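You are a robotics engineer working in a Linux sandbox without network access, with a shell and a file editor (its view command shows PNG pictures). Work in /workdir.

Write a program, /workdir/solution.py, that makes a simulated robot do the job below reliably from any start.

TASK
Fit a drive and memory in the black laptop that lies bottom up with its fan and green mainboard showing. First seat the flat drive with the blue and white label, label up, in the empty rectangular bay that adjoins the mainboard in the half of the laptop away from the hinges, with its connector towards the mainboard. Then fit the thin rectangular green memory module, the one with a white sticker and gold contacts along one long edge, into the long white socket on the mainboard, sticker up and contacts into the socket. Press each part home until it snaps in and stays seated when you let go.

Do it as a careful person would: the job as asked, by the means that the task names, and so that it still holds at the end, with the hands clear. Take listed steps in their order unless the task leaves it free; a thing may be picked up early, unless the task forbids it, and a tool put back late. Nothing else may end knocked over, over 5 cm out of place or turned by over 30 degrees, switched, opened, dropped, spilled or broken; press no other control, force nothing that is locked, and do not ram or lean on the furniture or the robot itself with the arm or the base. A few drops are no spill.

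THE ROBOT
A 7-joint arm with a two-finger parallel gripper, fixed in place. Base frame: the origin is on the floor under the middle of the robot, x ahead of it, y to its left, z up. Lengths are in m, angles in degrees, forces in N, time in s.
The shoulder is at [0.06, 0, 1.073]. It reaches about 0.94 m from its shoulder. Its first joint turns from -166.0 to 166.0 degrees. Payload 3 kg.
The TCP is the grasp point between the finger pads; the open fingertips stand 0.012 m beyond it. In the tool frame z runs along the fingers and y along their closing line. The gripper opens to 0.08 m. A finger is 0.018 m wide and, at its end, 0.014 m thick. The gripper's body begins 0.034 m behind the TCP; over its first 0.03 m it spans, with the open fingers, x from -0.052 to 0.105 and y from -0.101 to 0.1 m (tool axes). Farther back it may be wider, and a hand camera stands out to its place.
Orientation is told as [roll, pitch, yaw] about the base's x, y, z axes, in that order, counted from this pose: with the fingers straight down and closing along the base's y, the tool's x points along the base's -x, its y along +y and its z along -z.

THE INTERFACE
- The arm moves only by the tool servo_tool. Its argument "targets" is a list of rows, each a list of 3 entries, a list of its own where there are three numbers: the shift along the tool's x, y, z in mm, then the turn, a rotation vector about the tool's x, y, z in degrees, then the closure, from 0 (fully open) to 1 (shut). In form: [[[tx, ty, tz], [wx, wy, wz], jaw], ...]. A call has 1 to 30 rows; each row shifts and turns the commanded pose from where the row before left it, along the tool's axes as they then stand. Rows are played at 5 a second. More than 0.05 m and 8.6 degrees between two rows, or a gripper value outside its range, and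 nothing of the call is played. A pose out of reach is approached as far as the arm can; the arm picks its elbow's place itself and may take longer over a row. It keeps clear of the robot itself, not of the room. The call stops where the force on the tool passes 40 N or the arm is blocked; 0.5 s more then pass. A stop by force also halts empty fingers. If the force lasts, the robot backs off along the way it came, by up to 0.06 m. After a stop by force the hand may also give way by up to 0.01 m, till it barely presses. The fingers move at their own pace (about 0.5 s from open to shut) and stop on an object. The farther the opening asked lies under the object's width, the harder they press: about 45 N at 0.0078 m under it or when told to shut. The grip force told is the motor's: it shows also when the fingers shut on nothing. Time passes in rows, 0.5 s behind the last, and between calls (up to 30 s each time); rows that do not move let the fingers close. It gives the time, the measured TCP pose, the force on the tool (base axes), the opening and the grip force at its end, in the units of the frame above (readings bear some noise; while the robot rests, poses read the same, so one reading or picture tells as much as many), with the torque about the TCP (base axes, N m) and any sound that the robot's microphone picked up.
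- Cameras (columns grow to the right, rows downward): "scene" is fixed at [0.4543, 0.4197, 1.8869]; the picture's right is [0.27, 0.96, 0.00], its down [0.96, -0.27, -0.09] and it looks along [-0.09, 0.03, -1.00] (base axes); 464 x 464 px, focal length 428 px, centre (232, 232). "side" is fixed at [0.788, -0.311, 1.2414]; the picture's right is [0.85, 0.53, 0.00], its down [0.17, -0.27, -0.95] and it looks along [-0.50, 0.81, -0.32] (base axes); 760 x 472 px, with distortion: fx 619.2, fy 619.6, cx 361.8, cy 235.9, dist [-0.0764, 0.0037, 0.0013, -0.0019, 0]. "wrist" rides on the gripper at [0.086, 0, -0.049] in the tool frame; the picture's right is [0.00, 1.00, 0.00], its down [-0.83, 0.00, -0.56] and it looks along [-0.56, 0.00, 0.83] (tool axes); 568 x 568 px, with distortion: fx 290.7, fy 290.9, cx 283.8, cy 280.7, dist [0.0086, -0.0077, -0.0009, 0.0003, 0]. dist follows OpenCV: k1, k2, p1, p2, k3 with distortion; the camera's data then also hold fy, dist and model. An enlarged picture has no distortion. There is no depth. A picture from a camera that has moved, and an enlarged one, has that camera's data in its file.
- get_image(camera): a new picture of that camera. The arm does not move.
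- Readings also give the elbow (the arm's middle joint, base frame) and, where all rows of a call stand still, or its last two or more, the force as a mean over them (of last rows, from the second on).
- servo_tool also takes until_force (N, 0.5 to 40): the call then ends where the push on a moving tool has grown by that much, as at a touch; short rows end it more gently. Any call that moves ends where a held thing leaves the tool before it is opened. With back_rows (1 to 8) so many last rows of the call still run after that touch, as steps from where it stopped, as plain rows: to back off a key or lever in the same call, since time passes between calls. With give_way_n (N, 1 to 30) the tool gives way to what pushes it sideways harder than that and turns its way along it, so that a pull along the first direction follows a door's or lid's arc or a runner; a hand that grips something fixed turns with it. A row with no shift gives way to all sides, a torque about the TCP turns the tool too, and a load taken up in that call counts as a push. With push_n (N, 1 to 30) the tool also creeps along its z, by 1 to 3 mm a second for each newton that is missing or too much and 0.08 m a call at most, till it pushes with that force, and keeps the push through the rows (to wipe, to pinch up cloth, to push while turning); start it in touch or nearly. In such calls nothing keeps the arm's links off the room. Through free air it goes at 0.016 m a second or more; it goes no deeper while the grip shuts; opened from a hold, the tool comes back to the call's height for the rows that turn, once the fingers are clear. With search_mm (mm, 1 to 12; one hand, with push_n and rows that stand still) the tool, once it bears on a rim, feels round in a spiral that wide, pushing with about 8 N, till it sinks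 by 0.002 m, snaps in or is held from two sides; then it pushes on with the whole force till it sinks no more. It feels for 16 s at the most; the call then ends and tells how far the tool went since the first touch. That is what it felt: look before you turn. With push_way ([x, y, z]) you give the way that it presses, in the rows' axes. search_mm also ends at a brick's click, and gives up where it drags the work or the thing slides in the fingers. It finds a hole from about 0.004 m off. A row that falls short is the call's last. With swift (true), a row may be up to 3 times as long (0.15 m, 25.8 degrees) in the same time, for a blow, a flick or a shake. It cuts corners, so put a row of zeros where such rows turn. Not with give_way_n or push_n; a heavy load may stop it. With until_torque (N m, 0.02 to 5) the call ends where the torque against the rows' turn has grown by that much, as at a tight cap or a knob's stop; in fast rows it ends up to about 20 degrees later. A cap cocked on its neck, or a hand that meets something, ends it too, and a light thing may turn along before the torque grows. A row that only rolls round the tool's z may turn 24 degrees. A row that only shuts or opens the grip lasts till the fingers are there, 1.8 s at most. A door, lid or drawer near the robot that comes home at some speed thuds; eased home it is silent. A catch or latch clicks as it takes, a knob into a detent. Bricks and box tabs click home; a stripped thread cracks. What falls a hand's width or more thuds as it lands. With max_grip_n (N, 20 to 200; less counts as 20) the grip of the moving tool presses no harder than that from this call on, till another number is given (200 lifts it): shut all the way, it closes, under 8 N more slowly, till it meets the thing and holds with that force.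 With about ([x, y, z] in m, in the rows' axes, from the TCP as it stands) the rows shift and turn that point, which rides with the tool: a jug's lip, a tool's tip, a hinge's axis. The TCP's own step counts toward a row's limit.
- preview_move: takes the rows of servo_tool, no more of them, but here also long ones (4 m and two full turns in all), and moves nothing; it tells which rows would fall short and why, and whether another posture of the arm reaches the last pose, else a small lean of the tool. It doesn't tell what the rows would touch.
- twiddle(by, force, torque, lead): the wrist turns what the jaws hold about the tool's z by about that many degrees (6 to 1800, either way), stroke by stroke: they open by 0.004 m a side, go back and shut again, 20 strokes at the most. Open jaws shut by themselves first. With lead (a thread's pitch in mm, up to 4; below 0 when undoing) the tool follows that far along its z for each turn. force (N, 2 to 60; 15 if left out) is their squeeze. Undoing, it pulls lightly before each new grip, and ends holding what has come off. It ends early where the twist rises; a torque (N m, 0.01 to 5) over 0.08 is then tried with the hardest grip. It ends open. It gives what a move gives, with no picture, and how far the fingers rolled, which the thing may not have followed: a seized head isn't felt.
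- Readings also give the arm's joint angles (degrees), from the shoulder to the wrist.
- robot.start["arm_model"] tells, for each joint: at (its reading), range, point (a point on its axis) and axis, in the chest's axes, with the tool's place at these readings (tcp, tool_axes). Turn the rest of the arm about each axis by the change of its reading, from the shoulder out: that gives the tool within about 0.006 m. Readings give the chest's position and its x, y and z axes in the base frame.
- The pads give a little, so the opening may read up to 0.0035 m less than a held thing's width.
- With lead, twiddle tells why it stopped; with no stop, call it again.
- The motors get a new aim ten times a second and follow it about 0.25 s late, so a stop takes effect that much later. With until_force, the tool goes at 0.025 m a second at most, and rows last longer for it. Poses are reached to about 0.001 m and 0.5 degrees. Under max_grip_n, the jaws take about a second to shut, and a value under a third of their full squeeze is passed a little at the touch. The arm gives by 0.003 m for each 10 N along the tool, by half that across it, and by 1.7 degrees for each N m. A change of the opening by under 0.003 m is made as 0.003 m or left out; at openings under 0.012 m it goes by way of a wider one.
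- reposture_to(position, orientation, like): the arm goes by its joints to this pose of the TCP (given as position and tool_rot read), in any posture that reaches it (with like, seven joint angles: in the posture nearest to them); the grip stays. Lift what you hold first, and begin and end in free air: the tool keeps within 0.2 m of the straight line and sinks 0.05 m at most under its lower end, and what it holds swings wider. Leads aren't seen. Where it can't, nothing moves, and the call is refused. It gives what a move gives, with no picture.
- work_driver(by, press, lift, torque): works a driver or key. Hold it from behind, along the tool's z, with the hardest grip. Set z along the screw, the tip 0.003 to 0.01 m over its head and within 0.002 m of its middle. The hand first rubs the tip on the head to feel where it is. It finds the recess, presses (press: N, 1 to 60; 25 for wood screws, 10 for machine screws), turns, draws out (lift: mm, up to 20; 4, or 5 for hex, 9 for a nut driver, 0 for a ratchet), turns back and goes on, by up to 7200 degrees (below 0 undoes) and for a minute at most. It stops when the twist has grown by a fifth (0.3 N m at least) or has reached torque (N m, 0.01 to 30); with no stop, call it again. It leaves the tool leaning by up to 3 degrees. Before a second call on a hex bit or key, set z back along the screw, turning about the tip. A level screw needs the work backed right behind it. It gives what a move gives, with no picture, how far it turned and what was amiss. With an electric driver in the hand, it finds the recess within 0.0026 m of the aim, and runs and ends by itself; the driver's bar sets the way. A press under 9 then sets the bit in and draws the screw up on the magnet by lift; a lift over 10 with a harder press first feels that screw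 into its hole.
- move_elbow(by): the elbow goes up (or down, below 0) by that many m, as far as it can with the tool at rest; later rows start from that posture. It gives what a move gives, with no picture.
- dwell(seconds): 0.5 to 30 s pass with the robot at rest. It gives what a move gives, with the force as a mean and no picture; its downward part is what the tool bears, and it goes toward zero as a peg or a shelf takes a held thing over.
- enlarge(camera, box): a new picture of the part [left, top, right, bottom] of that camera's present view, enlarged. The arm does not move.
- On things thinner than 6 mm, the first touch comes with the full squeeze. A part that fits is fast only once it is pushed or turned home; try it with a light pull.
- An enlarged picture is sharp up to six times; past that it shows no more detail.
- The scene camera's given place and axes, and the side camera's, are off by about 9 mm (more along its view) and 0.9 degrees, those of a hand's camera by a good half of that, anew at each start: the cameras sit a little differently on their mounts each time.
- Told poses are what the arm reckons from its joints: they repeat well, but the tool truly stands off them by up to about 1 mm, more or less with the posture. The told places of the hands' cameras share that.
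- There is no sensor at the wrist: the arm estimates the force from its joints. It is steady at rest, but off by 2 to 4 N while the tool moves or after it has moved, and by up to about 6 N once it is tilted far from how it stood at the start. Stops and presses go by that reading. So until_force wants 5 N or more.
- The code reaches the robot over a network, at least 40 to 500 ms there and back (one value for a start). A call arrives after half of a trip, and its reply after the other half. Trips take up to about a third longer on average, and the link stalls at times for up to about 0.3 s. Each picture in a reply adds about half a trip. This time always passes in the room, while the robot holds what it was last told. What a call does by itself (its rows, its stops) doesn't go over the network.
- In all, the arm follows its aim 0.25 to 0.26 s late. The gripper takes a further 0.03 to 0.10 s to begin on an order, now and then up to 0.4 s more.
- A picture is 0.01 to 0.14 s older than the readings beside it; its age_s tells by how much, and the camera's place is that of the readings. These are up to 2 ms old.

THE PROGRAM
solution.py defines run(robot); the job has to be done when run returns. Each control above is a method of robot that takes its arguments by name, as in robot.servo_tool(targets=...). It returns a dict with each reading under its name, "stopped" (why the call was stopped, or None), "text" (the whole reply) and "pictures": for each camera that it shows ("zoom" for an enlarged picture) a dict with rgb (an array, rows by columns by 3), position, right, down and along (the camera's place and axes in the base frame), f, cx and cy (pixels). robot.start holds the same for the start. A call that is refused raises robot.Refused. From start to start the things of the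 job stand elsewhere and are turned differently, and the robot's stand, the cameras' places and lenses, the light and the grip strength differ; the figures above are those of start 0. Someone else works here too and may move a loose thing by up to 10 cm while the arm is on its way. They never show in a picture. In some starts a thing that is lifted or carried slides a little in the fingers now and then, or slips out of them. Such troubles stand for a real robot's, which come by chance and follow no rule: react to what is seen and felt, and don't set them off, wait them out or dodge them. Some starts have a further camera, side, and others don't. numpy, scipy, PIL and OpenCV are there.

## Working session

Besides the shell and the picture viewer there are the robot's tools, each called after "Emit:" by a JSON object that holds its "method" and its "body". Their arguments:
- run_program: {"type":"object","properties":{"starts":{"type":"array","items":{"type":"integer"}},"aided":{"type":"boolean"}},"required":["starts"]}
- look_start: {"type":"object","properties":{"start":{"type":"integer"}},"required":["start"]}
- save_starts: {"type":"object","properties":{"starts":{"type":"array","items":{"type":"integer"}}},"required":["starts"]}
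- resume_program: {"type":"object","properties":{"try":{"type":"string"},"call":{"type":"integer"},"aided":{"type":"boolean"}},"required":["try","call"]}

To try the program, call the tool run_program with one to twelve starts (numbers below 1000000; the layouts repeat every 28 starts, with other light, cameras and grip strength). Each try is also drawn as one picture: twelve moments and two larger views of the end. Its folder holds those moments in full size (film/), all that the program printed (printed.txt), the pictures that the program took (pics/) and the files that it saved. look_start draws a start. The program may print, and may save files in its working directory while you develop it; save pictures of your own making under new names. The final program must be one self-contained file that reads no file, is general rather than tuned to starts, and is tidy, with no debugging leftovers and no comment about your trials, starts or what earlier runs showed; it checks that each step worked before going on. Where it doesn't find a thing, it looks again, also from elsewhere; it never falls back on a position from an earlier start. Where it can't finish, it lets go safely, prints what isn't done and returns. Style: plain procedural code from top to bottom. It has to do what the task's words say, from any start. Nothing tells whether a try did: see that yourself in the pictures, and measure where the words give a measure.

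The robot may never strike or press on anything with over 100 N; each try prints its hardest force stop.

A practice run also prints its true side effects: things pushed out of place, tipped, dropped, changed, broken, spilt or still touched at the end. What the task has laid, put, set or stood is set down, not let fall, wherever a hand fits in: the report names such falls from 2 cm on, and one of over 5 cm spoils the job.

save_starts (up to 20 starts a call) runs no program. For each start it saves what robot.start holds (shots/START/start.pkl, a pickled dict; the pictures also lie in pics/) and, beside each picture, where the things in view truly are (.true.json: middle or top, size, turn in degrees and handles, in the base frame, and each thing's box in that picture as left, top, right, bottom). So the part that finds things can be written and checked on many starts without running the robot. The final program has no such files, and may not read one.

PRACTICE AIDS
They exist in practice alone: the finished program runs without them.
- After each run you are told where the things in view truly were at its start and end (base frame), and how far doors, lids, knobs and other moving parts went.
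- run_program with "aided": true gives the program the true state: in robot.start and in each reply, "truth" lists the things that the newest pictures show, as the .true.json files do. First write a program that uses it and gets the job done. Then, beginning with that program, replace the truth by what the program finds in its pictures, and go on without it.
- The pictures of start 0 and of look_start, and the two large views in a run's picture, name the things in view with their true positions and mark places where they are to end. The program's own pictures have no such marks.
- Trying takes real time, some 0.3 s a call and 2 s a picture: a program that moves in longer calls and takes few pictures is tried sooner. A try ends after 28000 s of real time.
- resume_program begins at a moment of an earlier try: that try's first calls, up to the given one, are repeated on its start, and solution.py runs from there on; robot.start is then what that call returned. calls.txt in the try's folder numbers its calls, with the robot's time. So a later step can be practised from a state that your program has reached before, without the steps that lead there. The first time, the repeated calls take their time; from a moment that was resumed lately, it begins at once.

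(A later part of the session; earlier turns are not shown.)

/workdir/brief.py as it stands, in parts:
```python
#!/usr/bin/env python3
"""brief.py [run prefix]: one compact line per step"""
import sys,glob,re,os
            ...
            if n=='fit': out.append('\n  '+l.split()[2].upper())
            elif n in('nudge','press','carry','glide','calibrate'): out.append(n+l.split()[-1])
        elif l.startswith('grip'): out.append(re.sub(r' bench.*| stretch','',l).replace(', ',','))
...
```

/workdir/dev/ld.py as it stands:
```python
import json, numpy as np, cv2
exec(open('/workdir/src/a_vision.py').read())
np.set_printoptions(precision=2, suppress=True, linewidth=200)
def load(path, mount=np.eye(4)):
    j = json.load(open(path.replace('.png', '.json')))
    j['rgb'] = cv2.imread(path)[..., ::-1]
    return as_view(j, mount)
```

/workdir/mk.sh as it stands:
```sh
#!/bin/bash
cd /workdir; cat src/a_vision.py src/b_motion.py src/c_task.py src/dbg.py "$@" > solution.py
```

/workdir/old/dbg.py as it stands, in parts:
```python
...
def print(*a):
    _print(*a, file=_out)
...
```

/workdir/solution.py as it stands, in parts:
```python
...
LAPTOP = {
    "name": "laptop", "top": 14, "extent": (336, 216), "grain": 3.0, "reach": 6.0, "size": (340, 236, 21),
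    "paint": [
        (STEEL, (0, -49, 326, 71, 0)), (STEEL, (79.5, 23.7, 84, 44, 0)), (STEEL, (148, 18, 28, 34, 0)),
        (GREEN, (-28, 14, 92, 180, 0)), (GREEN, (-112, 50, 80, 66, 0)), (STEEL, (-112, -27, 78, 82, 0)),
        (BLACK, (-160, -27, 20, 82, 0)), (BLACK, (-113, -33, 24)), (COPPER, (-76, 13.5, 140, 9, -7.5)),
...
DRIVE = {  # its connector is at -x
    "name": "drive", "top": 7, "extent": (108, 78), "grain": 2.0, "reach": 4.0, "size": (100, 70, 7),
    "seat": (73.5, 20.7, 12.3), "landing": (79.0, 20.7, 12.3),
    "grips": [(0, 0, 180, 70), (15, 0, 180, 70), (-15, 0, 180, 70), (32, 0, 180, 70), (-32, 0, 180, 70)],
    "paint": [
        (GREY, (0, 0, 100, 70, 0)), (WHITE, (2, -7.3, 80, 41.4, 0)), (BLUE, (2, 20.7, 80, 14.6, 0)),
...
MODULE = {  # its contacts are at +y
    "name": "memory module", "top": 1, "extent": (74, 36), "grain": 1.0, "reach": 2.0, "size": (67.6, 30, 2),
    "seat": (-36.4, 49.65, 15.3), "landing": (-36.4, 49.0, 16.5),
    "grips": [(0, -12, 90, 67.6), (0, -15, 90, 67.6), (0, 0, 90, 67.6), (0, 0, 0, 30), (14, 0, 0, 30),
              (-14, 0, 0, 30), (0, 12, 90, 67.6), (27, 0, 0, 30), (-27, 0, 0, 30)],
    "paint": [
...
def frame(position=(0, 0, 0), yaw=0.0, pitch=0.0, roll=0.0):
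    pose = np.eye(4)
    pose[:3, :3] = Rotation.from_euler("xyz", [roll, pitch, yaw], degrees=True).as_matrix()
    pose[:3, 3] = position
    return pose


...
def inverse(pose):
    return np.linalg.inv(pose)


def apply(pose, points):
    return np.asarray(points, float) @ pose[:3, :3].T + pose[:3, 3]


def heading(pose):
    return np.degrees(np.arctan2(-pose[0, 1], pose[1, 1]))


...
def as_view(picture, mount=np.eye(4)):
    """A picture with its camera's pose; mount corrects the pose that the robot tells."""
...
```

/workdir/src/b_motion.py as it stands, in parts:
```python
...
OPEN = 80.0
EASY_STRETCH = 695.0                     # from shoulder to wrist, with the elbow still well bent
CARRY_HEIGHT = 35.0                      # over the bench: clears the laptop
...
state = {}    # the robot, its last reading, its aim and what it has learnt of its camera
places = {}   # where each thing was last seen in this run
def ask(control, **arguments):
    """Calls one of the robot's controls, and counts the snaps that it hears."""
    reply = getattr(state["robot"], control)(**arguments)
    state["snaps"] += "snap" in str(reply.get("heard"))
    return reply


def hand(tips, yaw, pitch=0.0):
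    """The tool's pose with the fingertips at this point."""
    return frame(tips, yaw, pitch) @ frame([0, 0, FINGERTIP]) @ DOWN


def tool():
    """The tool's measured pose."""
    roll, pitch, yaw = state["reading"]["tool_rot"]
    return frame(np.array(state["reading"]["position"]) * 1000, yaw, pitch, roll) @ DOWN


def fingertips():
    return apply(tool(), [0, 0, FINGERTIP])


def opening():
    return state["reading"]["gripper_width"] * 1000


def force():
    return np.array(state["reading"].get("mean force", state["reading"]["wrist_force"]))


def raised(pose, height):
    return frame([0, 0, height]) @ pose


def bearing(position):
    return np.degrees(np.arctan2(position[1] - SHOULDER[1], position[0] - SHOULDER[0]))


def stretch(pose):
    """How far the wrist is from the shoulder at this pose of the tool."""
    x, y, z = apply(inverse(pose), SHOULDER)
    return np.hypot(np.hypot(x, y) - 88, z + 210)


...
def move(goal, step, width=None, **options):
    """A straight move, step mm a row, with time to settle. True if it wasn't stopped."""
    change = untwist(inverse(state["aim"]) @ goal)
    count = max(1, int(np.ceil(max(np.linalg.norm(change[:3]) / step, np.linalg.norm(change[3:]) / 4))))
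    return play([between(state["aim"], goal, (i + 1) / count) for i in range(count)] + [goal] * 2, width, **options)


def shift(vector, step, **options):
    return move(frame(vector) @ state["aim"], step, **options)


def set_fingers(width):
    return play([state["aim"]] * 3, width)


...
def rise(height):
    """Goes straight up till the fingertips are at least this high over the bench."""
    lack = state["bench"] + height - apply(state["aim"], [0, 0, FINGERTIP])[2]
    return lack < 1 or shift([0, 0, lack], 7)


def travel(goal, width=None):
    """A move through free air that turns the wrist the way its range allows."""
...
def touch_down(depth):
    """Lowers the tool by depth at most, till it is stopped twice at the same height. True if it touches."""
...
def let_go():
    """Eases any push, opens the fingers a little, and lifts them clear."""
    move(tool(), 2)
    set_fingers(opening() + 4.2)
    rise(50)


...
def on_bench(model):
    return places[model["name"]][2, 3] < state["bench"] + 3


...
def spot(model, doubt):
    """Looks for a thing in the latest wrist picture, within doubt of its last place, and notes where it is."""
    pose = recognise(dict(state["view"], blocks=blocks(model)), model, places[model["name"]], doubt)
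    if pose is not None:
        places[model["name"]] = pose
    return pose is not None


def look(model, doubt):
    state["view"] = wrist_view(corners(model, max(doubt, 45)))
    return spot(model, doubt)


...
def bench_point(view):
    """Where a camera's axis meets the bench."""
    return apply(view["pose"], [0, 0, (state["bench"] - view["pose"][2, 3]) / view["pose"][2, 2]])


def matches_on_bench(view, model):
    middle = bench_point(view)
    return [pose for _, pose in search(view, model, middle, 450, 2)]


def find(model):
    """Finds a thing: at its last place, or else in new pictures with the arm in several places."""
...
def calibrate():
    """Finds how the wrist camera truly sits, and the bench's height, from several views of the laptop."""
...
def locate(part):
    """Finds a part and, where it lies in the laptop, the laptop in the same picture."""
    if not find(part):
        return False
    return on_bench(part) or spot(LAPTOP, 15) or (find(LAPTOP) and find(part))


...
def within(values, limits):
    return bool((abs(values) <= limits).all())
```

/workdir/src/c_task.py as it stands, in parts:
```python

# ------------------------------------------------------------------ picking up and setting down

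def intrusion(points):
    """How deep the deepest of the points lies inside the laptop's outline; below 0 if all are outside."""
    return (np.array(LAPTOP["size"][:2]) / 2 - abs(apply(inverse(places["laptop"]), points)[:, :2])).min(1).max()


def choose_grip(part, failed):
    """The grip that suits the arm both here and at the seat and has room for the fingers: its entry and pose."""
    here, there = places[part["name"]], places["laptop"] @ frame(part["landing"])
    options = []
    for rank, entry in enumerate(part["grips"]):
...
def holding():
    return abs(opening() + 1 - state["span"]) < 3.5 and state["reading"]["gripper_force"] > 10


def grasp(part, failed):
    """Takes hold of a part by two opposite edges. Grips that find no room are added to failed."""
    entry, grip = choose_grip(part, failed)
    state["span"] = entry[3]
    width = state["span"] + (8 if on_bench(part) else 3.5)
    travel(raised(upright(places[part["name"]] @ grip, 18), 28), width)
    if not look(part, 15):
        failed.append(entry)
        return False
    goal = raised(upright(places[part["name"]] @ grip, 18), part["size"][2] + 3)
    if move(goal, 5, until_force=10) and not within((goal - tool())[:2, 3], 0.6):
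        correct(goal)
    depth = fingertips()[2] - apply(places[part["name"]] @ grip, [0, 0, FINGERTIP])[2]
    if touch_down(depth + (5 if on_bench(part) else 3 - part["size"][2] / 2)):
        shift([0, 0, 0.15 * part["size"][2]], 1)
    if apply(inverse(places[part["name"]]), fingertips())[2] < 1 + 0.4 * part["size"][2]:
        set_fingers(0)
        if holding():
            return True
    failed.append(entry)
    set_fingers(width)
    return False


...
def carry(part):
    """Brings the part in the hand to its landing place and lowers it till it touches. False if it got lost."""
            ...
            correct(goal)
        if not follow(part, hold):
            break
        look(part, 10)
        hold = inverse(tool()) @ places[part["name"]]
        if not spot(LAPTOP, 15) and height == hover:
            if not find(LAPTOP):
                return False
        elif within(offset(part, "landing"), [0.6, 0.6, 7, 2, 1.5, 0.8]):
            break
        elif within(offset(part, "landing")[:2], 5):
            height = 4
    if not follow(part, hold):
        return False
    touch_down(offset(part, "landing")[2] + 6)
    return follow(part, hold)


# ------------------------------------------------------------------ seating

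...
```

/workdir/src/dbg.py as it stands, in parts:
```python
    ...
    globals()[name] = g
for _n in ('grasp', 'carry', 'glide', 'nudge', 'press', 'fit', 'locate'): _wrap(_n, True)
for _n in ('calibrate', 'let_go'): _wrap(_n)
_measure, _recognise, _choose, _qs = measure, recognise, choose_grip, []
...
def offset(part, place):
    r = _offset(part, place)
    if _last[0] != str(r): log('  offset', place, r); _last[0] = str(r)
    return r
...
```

View /tmp/m.png

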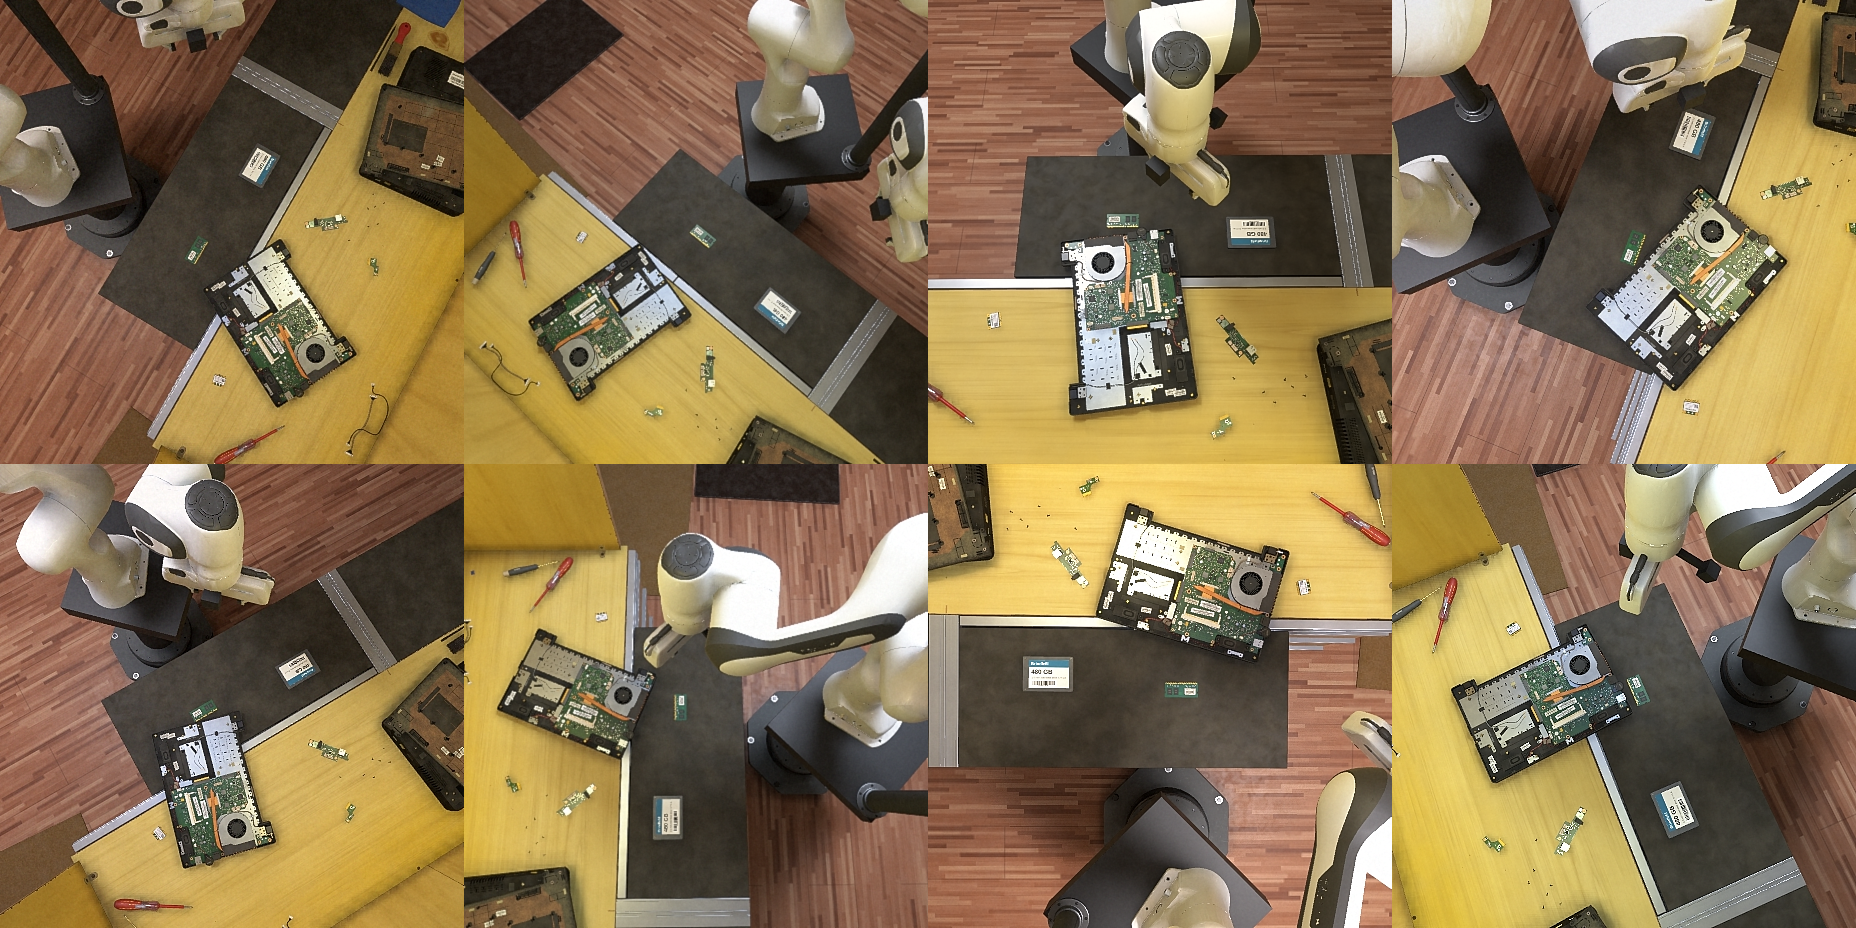

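```bash
cd /workdir && python3 - <<'EOF'
p='src/b_motion.py'; s=open(p).read()
s=s.replace('''    """Calls one of the robot's controls, and counts the snaps that it hears."""
    reply = getattr(state["robot"], control)(**arguments)
    state["snaps"] += "snap" in str(reply.get("heard"))
    return reply
''','''    """Calls one of the robot's controls, and notes if a part is heard to snap in or to pop out."""
    reply = getattr(state["robot"], control)(**arguments)
    heard = str(reply.get("heard"))
    if "snap" in heard or "pop" in heard:
        state["snapped"] = heard.rfind("snap") > heard.rfind("pop")
    return reply
''')
s=s.replace('''    set_fingers(opening() + 4.2)
''','''    set_fingers(max(opening() + 3.2, state["span"] + 2.4) if holding() else opening() + 4)
''')
open(p,'w').write(s)

p='src/c_task.py'; s=open(p).read()
s=s.replace('''(8 if on_bench(part) else 3.5)''','''(8 if on_bench(part) else 3)''')
i=s.index('# ------------------------------------------------------------------ seating')
s=s[:i]+'''def put_back():
    """Sets what the hand holds down where it was picked up."""
    rise(CARRY_HEIGHT)
    travel(raised(state["picked"], CARRY_HEIGHT))
    touch_down(CARRY_HEIGHT + 3)


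# ------------------------------------------------------------------ seating

def glide(part, place, beyond):
    """Moves the hand, level and slowly, by what the part lacks of a place, and by beyond more."""
    error = offset(part, place)
    way = frame(yaw=heading(places["laptop"]))[:3, :2] @ -error[:2]
    distance = np.linalg.norm(way)
    way /= distance + 1e-6
    middle = places[part["name"]][:3, 3]
    change = frame(middle + way * distance, -error[5]) @ frame(-middle)
    goal = apply(change, fingertips()) + way * beyond
    move(change @ state["aim"], 0.8)
    for _ in range(3):
        if (goal - fingertips()) @ way > 0:
            shift(way * 0.7, 0.7)
    places[part["name"]] = change @ places[part["name"]]


def lies_at(part, place, limits):
    """Takes a new picture. True if it shows the part within the limits of a place in the laptop."""
    return look(part, 10) and spot(LAPTOP, 15) and within(offset(part, place), limits)


def bring(part, failed):
    """Picks a part up, sets it down before its connector, slides it in and lets go."""
    if not grasp(part, failed):
        return
    if not carry(part):
        if holding():
            put_back()
    elif lies_at(part, "landing", LINED_UP):
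        glide(part, "seat", -0.3)
    let_go()


def straighten(part, failed):
    """Takes hold of a part that lies askew on the floor of its bay, lines it up, slides it in and lets go."""
    if not grasp(part, failed):
        return
    if lies_at(part, "landing", IN_THE_BAY):
        glide(part, "landing", -0.5)
        if lies_at(part, "landing", LINED_UP):
            glide(part, "seat", -0.3)
    let_go()


def finger_on(part):
    """Sets the shut fingers lightly on a part, clear of the socket's body. True if they touch it."""
    point = apply(places[part["name"]], [0, -3, part["size"][2]])
    poses = [hand(point, bearing(point), -pitch) for pitch in range(14)]
    goal = next((pose for pose in poses if stretch(pose) < EASY_STRETCH), poses[-1])
    travel(raised(goal, 20), width=0)
    move(raised(goal, 5), 5, until_force=10)
    return touch_down(fingertips()[2] - point[2] + 6) and abs(fingertips()[2] - point[2]) < 3


def nudge(part):
    """Slides a part that lies just beside its seat into it, under a light finger."""
    if finger_on(part):
        shift([0, 0, -1.5], 1)
        glide(part, "seat", 0.4)


def press(part):
    """Presses a part down, harder step by step, till it snaps in."""
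    was_in = state["snapped"]
    if finger_on(part):
        idle = force()
        for _ in range(16):
            if state["snapped"] > was_in or np.linalg.norm(force() - idle) > 29 or not shift([0, 0, -1.5], 0.75):
                break


def fit(part):
    """Looks at how a part lies and does the step that is due, till it has snapped in and lies in its seat."""
    state["snapped"] = False
    failed, touches = [], 0
    for _ in range(24):
        if not locate(part):
            return False
        error = offset(part, "seat")
        if state["snapped"] and within(error, SEATED):
            return True
        touches += 1
        loose = touches <= 4 and not state["snapped"]
        if touches <= 5 and within(error, READY):
            press(part)
        elif loose and part is DRIVE and within(offset(part, "landing"), IN_THE_BAY):
            straighten(part, failed)
        elif loose and part is MODULE and within(error, ON_THE_SOCKET):
            nudge(part)
        else:
            bring(part, failed)
            touches = 0
    return False


# ------------------------------------------------------------------ the job

def begin(robot):
    state.update(robot=robot, reading=robot.start, jaw=0.0, span=OPEN, snapped=False, mount=np.eye(4), bench=800.0)
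    state["aim"] = tool()
    state["lens"] = as_view(robot.start["pictures"]["wrist"])
    state["camera"] = inverse(tool()) @ state["lens"]["told"]
    scene = as_view(robot.start["pictures"]["scene"])
    state["middle"] = bench_point(scene)
    for model in (LAPTOP, DRIVE, MODULE):
        places[model["name"]] = matches_on_bench(scene, model)[0]


def work():
    """Does the job, and tells how it ended."""
    if not any(find(LAPTOP) and calibrate() for _ in range(3)):
        return "Not done: the laptop wasn't found, so neither the drive nor the memory module is fitted."
    if not fit(DRIVE):
        return "Not done: the drive isn't seated, and the memory module isn't fitted."
    if not fit(MODULE):
        return "Not done: the drive is seated, but the memory module isn't."
    if not (locate(DRIVE) and within(offset(DRIVE, "seat"), READY + SEATED)):
        return "Not done: the memory module is seated, but the drive is no longer seen in its seat."
    return "Done: the drive and the memory module have snapped in and stay seated."


def run(robot):
    begin(robot)
    try:
        print(work())
    except robot.Refused as refusal:
        print(f"Not done: the robot refused a move before both parts were checked in their seats ({refusal}).")
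        if holding():
            put_back()
            let_go()
    rise(150)
'''
s=s.replace('''# ------------------------------------------------------------------ picking up and setting down
''','''# ------------------------------------------------------------------ picking up and setting down

# How far a part may be off a place: along the laptop's x, y, z and about them.
ABOVE = np.array([0.6, 0.6, 7, 2, 1.5, 0.8])        # over its landing, to be set down
LINED_UP = np.array([2, 2, 1, 4, 2, 2])             # at its landing, to be slid in
IN_THE_BAY = np.array([10, 8, 1, 2.5, 2.5, 10])     # near its landing, to be lined up without lifting
ON_THE_SOCKET = np.array([8, 8, 4, 12, 8, 15])      # near its seat, to be nudged in
READY = np.array([0.7, 0.7, 1.7, 2.5, 1.5, 1])      # at its seat, to be pressed
SEATED = np.array([1, 1, 0.8, 2.5, 1.5, 1.5])       # in its seat

''')
s=s.replace("[0.6, 0.6, 7, 2, 1.5, 0.8]):\n            break","ABOVE):\n            break")
s=s.replace('''        set_fingers(0)
        if holding():
''','''        set_fingers(0)
        state["picked"] = tool()
        if holding():
''')
open(p,'w').write(s)
p='src/dbg.py'; s=open(p).read()
s=s.replace("'glide', 'nudge',","'glide', 'nudge', 'straighten',").replace("('calibrate', 'let_go')","('calibrate', 'let_go', 'put_back')")
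open(p,'w').write(s)
p='brief.py'; s=open(p).read()
s=s.replace("('nudge','press',","('nudge','straighten','put_back','press',")
open(p,'w').write(s)
EOF
grep -n "ABOVE" src/c_task.py; ./mk.sh; python3 -m pyflakes solution.py 2>&1 | head
```

```text
6:ABOVE = np.array([0.6, 0.6, 7, 2, 1.5, 0.8])        # over its landing, to be set down
101:        elif within(offset(part, "landing"), ABOVE):
python3.13: No module named pyflakes
```

Emit:
{"method": "run_program", "body": {"starts": [0,5,8,7,13,25]}}

```text
start 0: the program ran to its end; ended at 200 s after 115 calls; force stops 0; side effects: none; picture: runs/021_start0/film.png
truly, at the start (base frame, m): opened laptop middle [0.578, 0.507, 0.814], turned -162.0 degrees; 480 GB drive middle [0.184, 0.566, 0.803], turned -45.0 degrees
truly, at the end (base frame, m): opened laptop middle [0.578, 0.507, 0.814], turned -162.0 degrees; 480 GB drive middle [0.513, 0.465, 0.815], turned -162.0 degrees; black aerial lead middle [0.484, 0.477, 0.811]; grey aerial lead middle [0.483, 0.471, 0.811]; laptop lid middle [0.58, 0.499, 0.803], turned to -0.0 degrees (shut 0.0, open 135.0); 8 GB memory module middle [0.627, 0.472, 0.816], turned -162.0 degrees; cooling fan middle [0.674, 0.573, 0.814], turned to -0.0 degrees (shut 0.0, open 360.0); clock battery plug middle [0.719, 0.473, 0.816], turned -162.0 degrees; clock battery lead middle [0.727, 0.488, 0.818]; clock battery middle [0.75, 0.508, 0.819], turned -162.0 degrees; wireless card middle [0.679, 0.328, 0.801], turned -33.0 degrees; usb board middle [0.373, 0.692, 0.803], turned 174.0 degrees; small screw middle [0.429, 0.735, 0.802], turned 85.0 degrees; power jack board middle [0.509, 0.774, 0.803], turned -113.0 degrees; red tester screwdriver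 middle [0.84, 0.363, 0.811], turned -78.0 degrees; middle top drawer middle [0.467, 0.658, 0.623], slid to 0.0 (shut 0.0, open 0.34)
truly, parts that move: laptop lid turns from 0 (shut) to 135 (open) degrees: -0 at the start, -0 to -0 on the way, -0 at the end; cooling fan turns from 0 (shut) to 360 (open) degrees: -0 at the start, -0 to -0 on the way, -0 at the end; middle top drawer slides from 0 (shut) to 340 (open) mm: 0 at the start, 0 to 0 on the way, 0 at the end; right top drawer slides from 0 (shut) to 340 (open) mm: 0 at the start, 0 to 0 on the way, 0 at the end
Done: the drive and the memory module have snapped in and stay seated.

start 5: the program ran to its end; ended at 253 s after 150 calls; force stops 0; side effects: none; picture: runs/021_start5/film.png
truly, at the start (base frame, m): opened laptop middle [0.573, 0.456, 0.814], turned -46.0 degrees; 8 GB memory module middle [0.353, 0.283, 0.801], turned -45.0 degrees; wireless card middle [0.679, 0.258, 0.801], turned -33.0 degrees; black aerial lead middle [0.642, 0.385, 0.811]; grey aerial lead middle [0.647, 0.387, 0.811]; cooling fan middle [0.471, 0.512, 0.814], turned to -0.0 degrees (shut 0.0, open 360.0); laptop lid middle [0.579, 0.462, 0.803], turned to -0.0 degrees (shut 0.0, open 135.0); 480 GB drive middle [0.184, 0.495, 0.803], turned -45.0 degrees; clock battery middle [0.495, 0.609, 0.819], turned -46.0 degrees
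truly, at the end (base frame, m): opened laptop middle [0.572, 0.456, 0.814], turned -46.0 degrees; 480 GB drive middle [0.639, 0.417, 0.815], turned -46.0 degrees; grey aerial lead middle [0.647, 0.387, 0.811]; black aerial lead middle [0.642, 0.385, 0.811]; laptop lid middle [0.579, 0.462, 0.803], turned to -0.0 degrees (shut 0.0, open 135.0); 8 GB memory module middle [0.582, 0.516, 0.816], turned -46.0 degrees; wireless card middle [0.679, 0.258, 0.801], turned -33.0 degrees; clock battery plug middle [0.54, 0.598, 0.816], turned -46.0 degrees; cooling fan middle [0.471, 0.512, 0.814], turned to 0.0 degrees (shut 0.0, open 360.0); clock battery lead middle [0.523, 0.598, 0.818]; small mainboard plug middle [0.787, 0.62, 0.801], turned -13.0 degrees; clock battery middle [0.495, 0.609, 0.819], turned -46.0 degrees; wide mainboard plug middle [0.816, 0.612, 0.801], turned -29.0 degrees; red tester screwdriver middle [0.84, 0.292, 0.811], turned -78.0 degrees; brown cloth-wrapped lead middle [0.871, 0.568, 0.802]; black power lead middle [0.862, 0.6, 0.802]
truly, parts that move: cooling fan turns from 0 (shut) to 360 (open) degrees: -0 at the start, -0 to -0 on the way, 0 at the end; laptop lid turns from 0 (shut) to 135 (open) degrees: -0 at the start, -0 to -0 on the way, -0 at the end; right top drawer slides from 0 (shut) to 340 (open) mm: 0 at the start, 0 to 0 on the way, 0 at the end; middle top drawer slides from 0 (shut) to 340 (open) mm: 0 at the start, 0 to 0 on the way, 0 at the end
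Done: the drive and the memory module have snapped in and stay seated.

start 8: the program ran to its end; ended at 173 s after 85 calls; force stops 0; side effects: none; picture: runs/021_start8/film.png
truly, at the start (base frame, m): opened laptop middle [0.534, 0.5, 0.814], turned 33.0 degrees; 480 GB drive middle [0.148, 0.601, 0.803], turned -45.0 degrees; 8 GB memory module middle [0.318, 0.389, 0.801], turned -45.0 degrees; clock battery middle [0.368, 0.454, 0.819], turned 33.0 degrees
truly, at the end (base frame, m): opened laptop middle [0.533, 0.5, 0.814], turned 33.0 degrees; 480 GB drive middle [0.584, 0.557, 0.815], turned 33.0 degrees; grey aerial lead middle [0.615, 0.559, 0.811]; black aerial lead middle [0.616, 0.554, 0.811]; laptop lid middle [0.529, 0.507, 0.803], turned to -0.0 degrees (shut 0.0, open 135.0); 8 GB memory module middle [0.476, 0.521, 0.816], turned 33.0 degrees; cooling fan middle [0.458, 0.411, 0.814], turned to -0.0 degrees (shut 0.0, open 360.0); wireless card middle [0.643, 0.363, 0.801], turned -33.0 degrees; clock battery middle [0.367, 0.454, 0.819], turned 33.0 degrees; wide mainboard plug middle [0.78, 0.717, 0.801], turned -29.0 degrees; brown cloth-wrapped lead middle [0.836, 0.674, 0.802]; power jack board middle [0.474, 0.81, 0.803], turned -113.0 degrees; black power lead middle [0.827, 0.705, 0.802]; small jack board plug middle [0.867, 0.629, 0.801], turned -45.0 degrees; red tester screwdriver middle [0.805, 0.398, 0.811], turned -78.0 degrees; usb board middle [0.338, 0.728, 0.803], turned 174.0 degrees
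truly, parts that move: laptop lid turns from 0 (shut) to 135 (open) degrees: -0 at the start, -0 to -0 on the way, -0 at the end; cooling fan turns from 0 (shut) to 360 (open) degrees: -0 at the start, -0 to -0 on the way, -0 at the end; middle top drawer slides from 0 (shut) to 340 (open) mm: 0 at the start, 0 to 0 on the way, 0 at the end
Done: the drive and the memory module have snapped in and stay seated.

start 7: the program ran to its end; ended at 195 s after 102 calls; force stops 0; side effects: none; picture: runs/021_start7/film.png
truly, at the start (base frame, m): opened laptop middle [0.393, 0.42, 0.814], turned -67.0 degrees; 480 GB drive middle [0.113, 0.566, 0.803], turned -45.0 degrees; cooling fan middle [0.319, 0.51, 0.814], turned to -0.0 degrees (shut 0.0, open 360.0); 8 GB memory module middle [0.283, 0.354, 0.801], turned -45.0 degrees; clock battery middle [0.377, 0.591, 0.819], turned -67.0 degrees; usb board middle [0.303, 0.692, 0.803], turned 174.0 degrees; laptop lid middle [0.401, 0.423, 0.803], turned to -0.0 degrees (shut 0.0, open 135.0); black aerial lead middle [0.432, 0.329, 0.811]; grey aerial lead middle [0.438, 0.329, 0.811]
truly, at the end (base frame, m): opened laptop middle [0.393, 0.421, 0.814], turned -67.0 degrees; 480 GB drive middle [0.441, 0.361, 0.815], turned -67.0 degrees; grey aerial lead middle [0.438, 0.33, 0.811]; black aerial lead middle [0.432, 0.33, 0.811]; laptop lid middle [0.401, 0.425, 0.803], turned to -0.0 degrees (shut 0.0, open 135.0); 8 GB memory module middle [0.424, 0.473, 0.816], turned -67.0 degrees; wireless card middle [0.608, 0.328, 0.801], turned -33.0 degrees; clock battery plug middle [0.414, 0.565, 0.816], turned -67.0 degrees; cooling fan middle [0.319, 0.511, 0.814], turned to 0.0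 degrees (shut 0.0, open 360.0); clock battery lead middle [0.399, 0.572, 0.818]; clock battery middle [0.377, 0.592, 0.819], turned -67.0 degrees; red tester screwdriver middle [0.77, 0.363, 0.811], turned -78.0 degrees; usb board middle [0.303, 0.692, 0.803], turned 174.0 degrees; power jack board middle [0.439, 0.774, 0.803], turned -113.0 degrees; grey precision screwdriver middle [0.847, 0.366, 0.809], turned 60.0 degrees; right top drawer middle [0.738, 0.325, 0.629], slid to 0.0 (shut 0.0, open 0.34)
truly, parts that move: cooling fan turns from 0 (shut) to 360 (open) degrees: -0 at the start, -0 to -0 on the way, 0 at the end; laptop lid turns from 0 (shut) to 135 (open) degrees: -0 at the start, -0 to -0 on the way, -0 at the end; right top drawer slides from 0 (shut) to 340 (open) mm: 0 at the start, 0 to 0 on the way, 0 at the end
Done: the drive and the memory module have snapped in and stay seated.

start 13: the program ran to its end; ended at 179 s after 80 calls; force stops 0; side effects: none; picture: runs/021_start13/film.png
truly, at the start (base frame, m): opened laptop middle [0.535, 0.427, 0.814], turned -150.0 degrees; 8 GB memory module middle [0.354, 0.354, 0.801], turned -45.0 degrees; 480 GB drive middle [0.184, 0.566, 0.803], turned -45.0 degrees; black aerial lead middle [0.449, 0.378, 0.811]; grey aerial lead middle [0.449, 0.372, 0.811]
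truly, at the end (base frame, m): opened laptop middle [0.536, 0.428, 0.814], turned -150.0 degrees; 480 GB drive middle [0.481, 0.373, 0.815], turned -150.0 degrees; black aerial lead middle [0.45, 0.378, 0.811]; grey aerial lead middle [0.451, 0.373, 0.811]; laptop lid middle [0.54, 0.42, 0.803], turned to -0.0 degrees (shut 0.0, open 135.0); 8 GB memory module middle [0.591, 0.403, 0.816], turned -150.0 degrees; cooling fan middle [0.616, 0.512, 0.814], turned to -0.0 degrees (shut 0.0, open 360.0); clock battery plug middle [0.681, 0.423, 0.816], turned -150.0 degrees; clock battery lead middle [0.686, 0.44, 0.818]; wireless card middle [0.679, 0.328, 0.801], turned -33.0 degrees; clock battery middle [0.704, 0.464, 0.819], turned -150.0 degrees; usb board middle [0.373, 0.692, 0.803], turned 174.0 degrees; red tester screwdriver middle [0.84, 0.363, 0.811], turned -78.0 degrees; power jack board middle [0.509, 0.774, 0.803], turned -113.0 degrees; middle top drawer middle [0.467, 0.658, 0.623], slid to 0.0 (shut 0.0, open 0.34); small mainboard plug middle [0.787, 0.69, 0.801], turned -13.0 degrees
truly, parts that move: laptop lid turns from 0 (shut) to 135 (open) degrees: -0 at the start, -0 to -0 on the way, -0 at the end; cooling fan turns from 0 (shut) to 360 (open) degrees: -0 at the start, -0 to -0 on the way, -0 at the end; right top drawer slides from 0 (shut) to 340 (open) mm: 0 at the start, 0 to 0 on the way, 0 at the end; middle top drawer slides from 0 (shut) to 340 (open) mm: 0 at the start, 0 to 0 on the way, 0 at the end
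Done: the drive and the memory module have snapped in and stay seated.

start 25: the program ran to its end; ended at 184 s after 101 calls; force stops 0; side effects: none; picture: runs/021_start25/film.png
truly, at the start (base frame, m): opened laptop middle [0.542, 0.531, 0.814], turned 50.0 degrees; clock battery middle [0.397, 0.439, 0.819], turned 50.0 degrees; 8 GB memory module middle [0.354, 0.424, 0.801], turned -45.0 degrees; cooling fan middle [0.496, 0.424, 0.814], turned to -0.0 degrees (shut 0.0, open 360.0); clock battery lead middle [0.406, 0.468, 0.818]; laptop lid middle [0.536, 0.537, 0.803], turned to -0.0 degrees (shut 0.0, open 135.0); wireless card middle [0.679, 0.399, 0.801], turned -33.0 degrees
truly, at the end (base frame, m): opened laptop middle [0.54, 0.528, 0.814], turned 50.0 degrees; 480 GB drive middle [0.572, 0.598, 0.815], turned 50.0 degrees; black aerial lead middle [0.603, 0.605, 0.811]; grey aerial lead middle [0.6, 0.61, 0.811]; laptop lid middle [0.533, 0.534, 0.803], turned to -0.0 degrees (shut 0.0, open 135.0); 8 GB memory module middle [0.479, 0.532, 0.816], turned 50.0 degrees; cooling fan middle [0.494, 0.422, 0.814], turned to -0.0 degrees (shut 0.0, open 360.0); clock battery middle [0.395, 0.436, 0.819], turned 50.0 degrees; wireless card middle [0.679, 0.399, 0.801], turned -33.0 degrees; small screw middle [0.429, 0.806, 0.802], turned 85.0 degrees; usb board middle [0.373, 0.763, 0.803], turned 174.0 degrees; power jack board middle [0.509, 0.845, 0.803], turned -113.0 degrees; wide mainboard plug middle [0.816, 0.753, 0.801], turned -29.0 degrees; brown cloth-wrapped lead middle [0.871, 0.709, 0.802]; red tester screwdriver middle [0.84, 0.433, 0.811], turned -78.0 degrees; black power lead middle [0.862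, 0.741, 0.802]
truly, parts that move: cooling fan turns from 0 (shut) to 360 (open) degrees: -0 at the start, -0 to -0 on the way, -0 at the end; laptop lid turns from 0 (shut) to 135 (open) degrees: -0 at the start, -0 to -0 on the way, -0 at the end; right top drawer slides from 0 (shut) to 340 (open) mm: 0 at the start, 0 to 0 on the way, 0 at the end
Done: the drive and the memory module have snapped in and stay seated.
```

```bash
cd /workdir && ./brief.py 021; ls runs/021_start0
```

```text
021_start0 calibrate@2 
  DRIVE [282 -198 -12 -0.3 -0.2 117] grip (0,0,180,70) yaw 180 lean 0 wt 12 -73 495 558 carry@20 glide@30 [-0.3 -1.2 0.0 -0.3 0.0 -0.0] straighten@37 grip (0,0,180,70) yaw 180 lean 0 wt -73 -73 563 558 glide@44 glide@46 [-0.4 0.0 0.1 -0.2 0.1 -0.0] press@52 #62 SNAP F[ 7.4 5.3 20.2] [0.1 -0.1 0.2 -0.2 0.1 -0.1] 
  MEMORY [297 27 -14 1.2 -0.7 117] grip (0,-12,90,67.6) yaw -90 lean 0 wt 129 22 363 655 carry@75 [-0.6 -2.2 2.1 1.2 0.6 -0.2] nudge@88 glide@93 [-0.0 -0.1 1.2 1.8 -0.1 -0.3] press@98 #109 SNAP F[ 9.7 3.9 18.8] [-0.2 -0.1 -0.4 1.9 0.1 -0.4] [0.1 0.0 0.2 -0.3 0.1 -0.1] 
  minq {'laptop': 0.74, 'drive': 1.0, 'memory': 0.93} Done: the drive and the memory module ha
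021_start5 calibrate@2 
  DRIVE [-374 -271 -12 -0.4 0.0 0.6] grip (0,0,180,70) yaw 180 lean 0 wt 14 54 425 626 carry@19 #20 LOST CARRY FALSE [-374 -271 -12 -0.5 0.0 0.8] grip (0,0,180,70) yaw 180 lean 0 wt 14 54 425 626 carry@32 #34 LOST CARRY FALSE NONE(drive #39 q0.43) MOVED73.7(#41) [-152 -116 5.0 3.6 2.7 1.5] grip (0,0,180,70) yaw 180 lean 0 wt 42 54 489 626 carry@46 glide@56 [-0.2 -1.2 0.1 -0.3 -0.2 0.4] straighten@62 grip (0,0,180,70) yaw 180 lean 0 wt 54 54 626 627 glide@69 glide@71 [-0.3 -0.6 0.0 -0.2 -0.1 -0.2] press@78 #90 SNAP F[-2.2 -9. 23.5] [0.1 -0.0 0.1 0.0 -0.2 -0.2] 
  MEMORY [6.1 -326 -16 0.6 -1.1 0.2] grip (0,-12,90,67.6) yaw 90 lean 0 wt -44 -45 309 634 carry@103 #105 LOST CARRY FALSE NONE(memory #110 q0.23) MOVED102.1(#112) [4.9 -253 -15 2.2 -2.1 -1.2] grip (0,-12,90,67.6) yaw 90 lean 0 wt -46 -45 376 634 carry@120 NONE(memory #125 q0.54) [0.1 -0.3 1.3 -0.6 -0.6 0.1] press@133 #144 SNAP F[-0.1 -7.4 17.8] [0.0 -0.1 0.2 -0.6 -0.5 -0.2] [0.1 0.0 0.0 -0.1 -0.1 -0.3] 
  minq {'laptop': 0.86, 'drive': 1.0, 'memory': 0.84} Done: the drive and the memory module ha
021_start7 calibrate@2 
  DRIVE [-318 -221 -12 -0.1 -0.1 22] grip (0,0,180,70) yaw 180 lean 0 wt 5 25 484 436 carry@20 glide@28 [0.2 -0.8 -0.1 -0.1 0.0 0.1] straighten@34 grip (0,0,180,70) yaw 180 lean 0 wt 25 25 438 436 glide@40 glide@42 [0.1 0.4 -0.1 -0.1 -0.0 -0.4] press@49 #58 SNAP F[ 2.4 -6.8 23.5] [0.1 0.1 -0.1 0.0 -0.1 -0.4] 
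  MEMORY [54 -177 -15 1.3 0.4 22] grip (0,-15,90,67.6) yaw 90 lean 0 wt -58 -75 316 497 carry@70 [0.0 -0.3 1.3 -0.2 -0.2 -0.1] press@86 #96 SNAP F[ 2. -4.1 19.4] [-0.0 0.0 -0.2 0.3 0.0 -0.0] [0.1 0.0 -0.0 0.0 -0.0 -0.4] 
  minq {'laptop': 0.74, 'drive': 1.0, 'memory': 0.86} Done: the drive and the memory module ha
021_start8 calibrate@2 
  DRIVE [-343 274 -12 -0.0 -0.0 -78] grip (0,0,180,70) yaw 180 lean 0 wt 8 121 522 683 carry@19 MOVED2.9(#22) glide@27 [-0.2 -0.5 -0.1 -0.1 -0.1 -0.2] press@34 #43 SNAP F[-4.7 -1.2 14.3] [0.2 0.0 0.0 -0.1 -0.1 -0.1] 
  MEMORY [-206 -26 -15 0.8 -0.3 -78] grip (0,-12,90,67.6) yaw 90 lean 0 wt -57 27 368 577 carry@56 NONE(memory #61 q0.53) NONE(memory #64 q0.60) [0.0 0.1 1.1 0.1 -0.5 -0.2] press@69 #79 SNAP F[-5.3 -3.2 15.6] [0.3 -0.0 -0.4 0.4 -0.2 -0.0] [0.2 0.0 -0.0 -0.1 -0.1 -0.2] 
  minq {'laptop': 0.83, 'drive': 1.0, 'memory': 0.61} Done: the drive and the memory module ha
021_start13 calibrate@2 
  DRIVE [163 -314 -12 -0.1 -0.1 105] grip (0,0,180,70) yaw 180 lean 0 wt 12 -57 493 470 carry@19 glide@27 [0.0 0.0 -0.1 -0.1 0.1 -0.0] press@34 #37 SNAP F[2.5 2.5 3.1] [0.1 -0.0 0.0 -0.2 0.0 0.0] 
  MEMORY [230 -75 -15 0.3 0.1 105] grip (0,-12,90,67.6) yaw 90 lean 0 wt -51 -144 362 580 carry@50 LAPTOP#64[-1.8, 0.4, 0.1, -0.0, 0.1, 0.1] [0.0 -0.3 1.6 -0.7 -0.3 -0.4] press@64 #74 SNAP F[ 6.3 3. 14.8] [-0.1 -0.1 -0.1 1.1 0.2 -0.4] [0.1 -0.0 -0.0 -0.1 0.1 0.0] 
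  minq {'laptop': 0.91, 'drive': 1.0, 'memory': 0.61} Done: the drive and the memory module ha
021_start25 calibrate@2 
  DRIVE [-225 322 -12 -0.1 0.2 -95] grip (0,0,180,70) yaw 180 lean 7 wt 11 135 577 683 carry@19 glide@29 [-0.1 -0.4 -0.1 -0.0 -0.1 -0.3] press@35 #45 SNAP F[-6.6 1.3 17.2] [0.3 0.0 -0.0 -0.1 -0.1 -0.2] 
  MEMORY [-167 26 -15 0.6 -0.7 -95] grip (0,-12,90,67.6) yaw 90 lean 0 wt -56 44 416 593 carry@58 NONE(memory #61 q0.40) NONE(memory #63 q0.40) NONE(memory #65 q0.40) NONE(memory #68 q0.44) LAPTOP#73[-3.3, 0.7, -0.1, 0.0, 0.0, 0.4] [0.2 0.1 2.1 2.4 0.2 -1.5] nudge@73 glide@78 [0.2 -0.1 1.3 0.6 0.9 -0.3] press@85 #95 SNAP F[-8.2 0.7 16.6] [0.3 -0.1 -0.3 0.5 -0.1 -0.0] [0.2 0.0 -0.0 0.0 -0.0 -0.2] 
  minq {'laptop': 0.85, 'drive': 1.0, 'memory': 0.97} Done: the drive and the memory module ha
calls.txt
film
film.png
log.txt
pics
printed.txt
solution.py
state10.pkl
state109.pkl
state112.pkl
state12.pkl
state20.pkl
state30.pkl
state35.pkl
state37.pkl
state44.pkl
state46.pkl
state50.pkl
state52.pkl
state62.pkl
state65.pkl
state67.pkl
state75.pkl
state86.pkl
state88.pkl
state93.pkl
state95.pkl
state98.pkl
view10_lap.pkl
view112_lap.pkl
view112_mem.pkl
view114_dri.pkl
view114_lap.pkl
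view12_dri.pkl
view14_dri.pkl
view23_dri.pkl
view23_lap.pkl
view25_dri.pkl
view25_lap.pkl
view27_dri.pkl
view27_lap.pkl
view2_lap.pkl
view30_dri.pkl
view30_lap.pkl
view37_dri.pkl
view37_lap.pkl
view39_dri.pkl
view44_dri.pkl
view44_lap.pkl
view46_dri.pkl
view46_lap.pkl
view4_lap.pkl
view52_dri.pkl
view52_lap.pkl
view65_dri.pkl
view65_lap.pkl
view67_mem.pkl
view6_lap.pkl
view70_mem.pkl
view78_lap.pkl
view78_mem.pkl
view80_lap.pkl
view80_mem.pkl
view83_lap.pkl
view83_mem.pkl
view88_lap.pkl
view88_mem.pkl
view8_lap.pkl
view98_lap.pkl
view98_mem.pkl
```

```bash
cd /workdir && python3 dev/vw.py /tmp/m.png 2 runs/021_start5/view125_mem.pkl runs/021_start8/view61_mem.pkl runs/021_start25/view61_mem.pkl runs/021_start25/view65_mem.pkl runs/021_start25/view68_mem.pkl runs/021_start8/view64_mem.pkl; sed -n '/> carry drive @20/,/> straighten/p' runs/021_start0/log.txt | cut -c1-140
```

```text
runs/021_start5/view125_mem.pkl q 0.52 NONE [-0.16 -0.13 -0.04 -0.23  0.03 -0.1 ]
runs/021_start8/view61_mem.pkl q 0.53 NONE [ 0.07  0.37 -0.05 -0.39 -0.13 -0.21]
runs/021_start25/view61_mem.pkl q 0.35 NONE [-1.19  0.71  0.1   0.29 -0.21 -0.34]
runs/021_start25/view65_mem.pkl q 0.34 NONE [-1.35  1.08 -0.09 -0.03 -0.23 -0.52]
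runs/021_start25/view68_mem.pkl q 0.34 NONE [-1.28  0.92  0.29  0.79  0.46 -0.51]
runs/021_start8/view64_mem.pkl q 0.54 NONE [-0.07  0.54  0.3  -0.04 -0.25 -0.39]
> carry drive @20
 #21 t47 [ 355.4 -177.7   47.4] [0.2, -0.1, 135.1] F [ 0.1  0.7 -2.4] w68.8 g45 q4 118 q7 -28  
 #22 t53 [79.5 20.2 46.6] [0.0, -0.2, 18.1] F [ 0.7 -0.9 -0.2] w68.8 g45 q4 105 q7 42  
see drive #23 q1.00 n1 [ 6.43 -1.33 21.77  0.07  0.13  0.08] z 832.9 moved 1.0
see laptop #23 q0.90 n1 [-0.28 -0.46  0.46  0.08  0.29  0.1 ]
  offset landing [ 1.07 -0.97 21.7  -0.01 -0.17 -0.02]
 #24 t55 [78.5 20.8 27.9] [0.0, -0.2, 18.1] F [ 0.1  1.5 -0.4] w68.8 g45 q4 105 q7 43  
see drive #25 q1.00 n1 [ 5.38 -0.47  2.69 -0.05 -0.17 -0.04] z 813.9 moved 0.4
see laptop #25 q0.74 n7 [ 0.2   0.25 -0.62 -0.4  -0.42  0.04]
  offset landing [-0.19 -0.88  2.88  0.35  0.25 -0.08]
 #26 t57 [78.8 21.4 28.8] [0.0, -0.2, 18.1] F [-1.   0.8 -0.3] w68.8 g45 q4 105 q7 43  
see drive #27 q1.00 n1 [ 5.84 -0.22  3.96  0.34  0.25 -0.07] z 815.0 moved 0.3
see laptop #27 q1.00 n7 [ 0.1  -0.09 -0.44  0.64  0.07 -0.13]
  offset landing [ 0.18  0.24  4.27 -0.3   0.17  0.06]
 #28 t60 [78.7 21.5 24.8] [0.0, -0.2, 18.1] F [0.1 0.4 1.4] w68.8 g45 q4 105 q7 43 touch 
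 #29 t61 [78.4 21.4 24.8] [0.0, -0.2, 18.1] F [-0.2  0.4  2. ] w68.8 g45 q4 105 q7 43 touch 
see drive #30 q1.00 n1 [ 5.53  0.03  0.09 -0.26  0.12  0.06] z 810.8 moved 0.2
see laptop #30 q0.74 n7 [ 0.09  0.13  0.15 -0.4  -0.13  0.08]
  offset landing [ 0.   -0.3  -0.09  0.14  0.25 -0.02]
> glide drive @30
  offset seat [ 5.5  -0.3  -0.09  0.14  0.25 -0.02]
 #31 t64 [73.2 21.8 24.7] [0.0, -0.2, 18.1] F [ 1.6  0.6 -1.2] w68.8 g45 q4 104 q7 43  
 #32 t65 [72.4 20.9 24.7] [0.0, -0.2, 18.1] F [ 1.3  0.6 -1.2] w68.8 g45 q4 103 q7 43  
> let_go @32
 #33 t66 [72.3 20.1 24.8] [0.0, -0.2, 18.1] F [ 2.2  1.4 -1.2] w68.8 g45 q4 103 q7 43  
 #34 t68 [72.3 20.  24.8] [0.0, -0.2, 18.1] F [ 1.   0.9 -1.1] w72.8 g0 q4 103 q7 43  
 #35 t70 [72.9 19.8 60.7] [0.0, -0.1, 18.1] F [ 0.2  0.5 -2.6] w72.8 g0 q4 104 q7 41  
> locate drive @35
 #36 t72 [ 47.8  20.3 111.1] [0.0, -0.1, 18.1] F [ 1.5  1.4 -2.2] w72.8 g0 q4 98 q7 38  
see drive #37 q1.00 n1 [-0.5  -1.33  0.01 -0.24  0.11 -0.11] z 810.9 moved 1.4
see laptop #37 q1.00 n1 [-0.26 -0.03  0.11  0.03  0.1  -0.08]
  offset seat [-0.29 -1.2   0.02 -0.27  0.02 -0.04]
  offset landing [-5.79 -1.2   0.02 -0.27  0.02 -0.04]
> straighten drive @37
```

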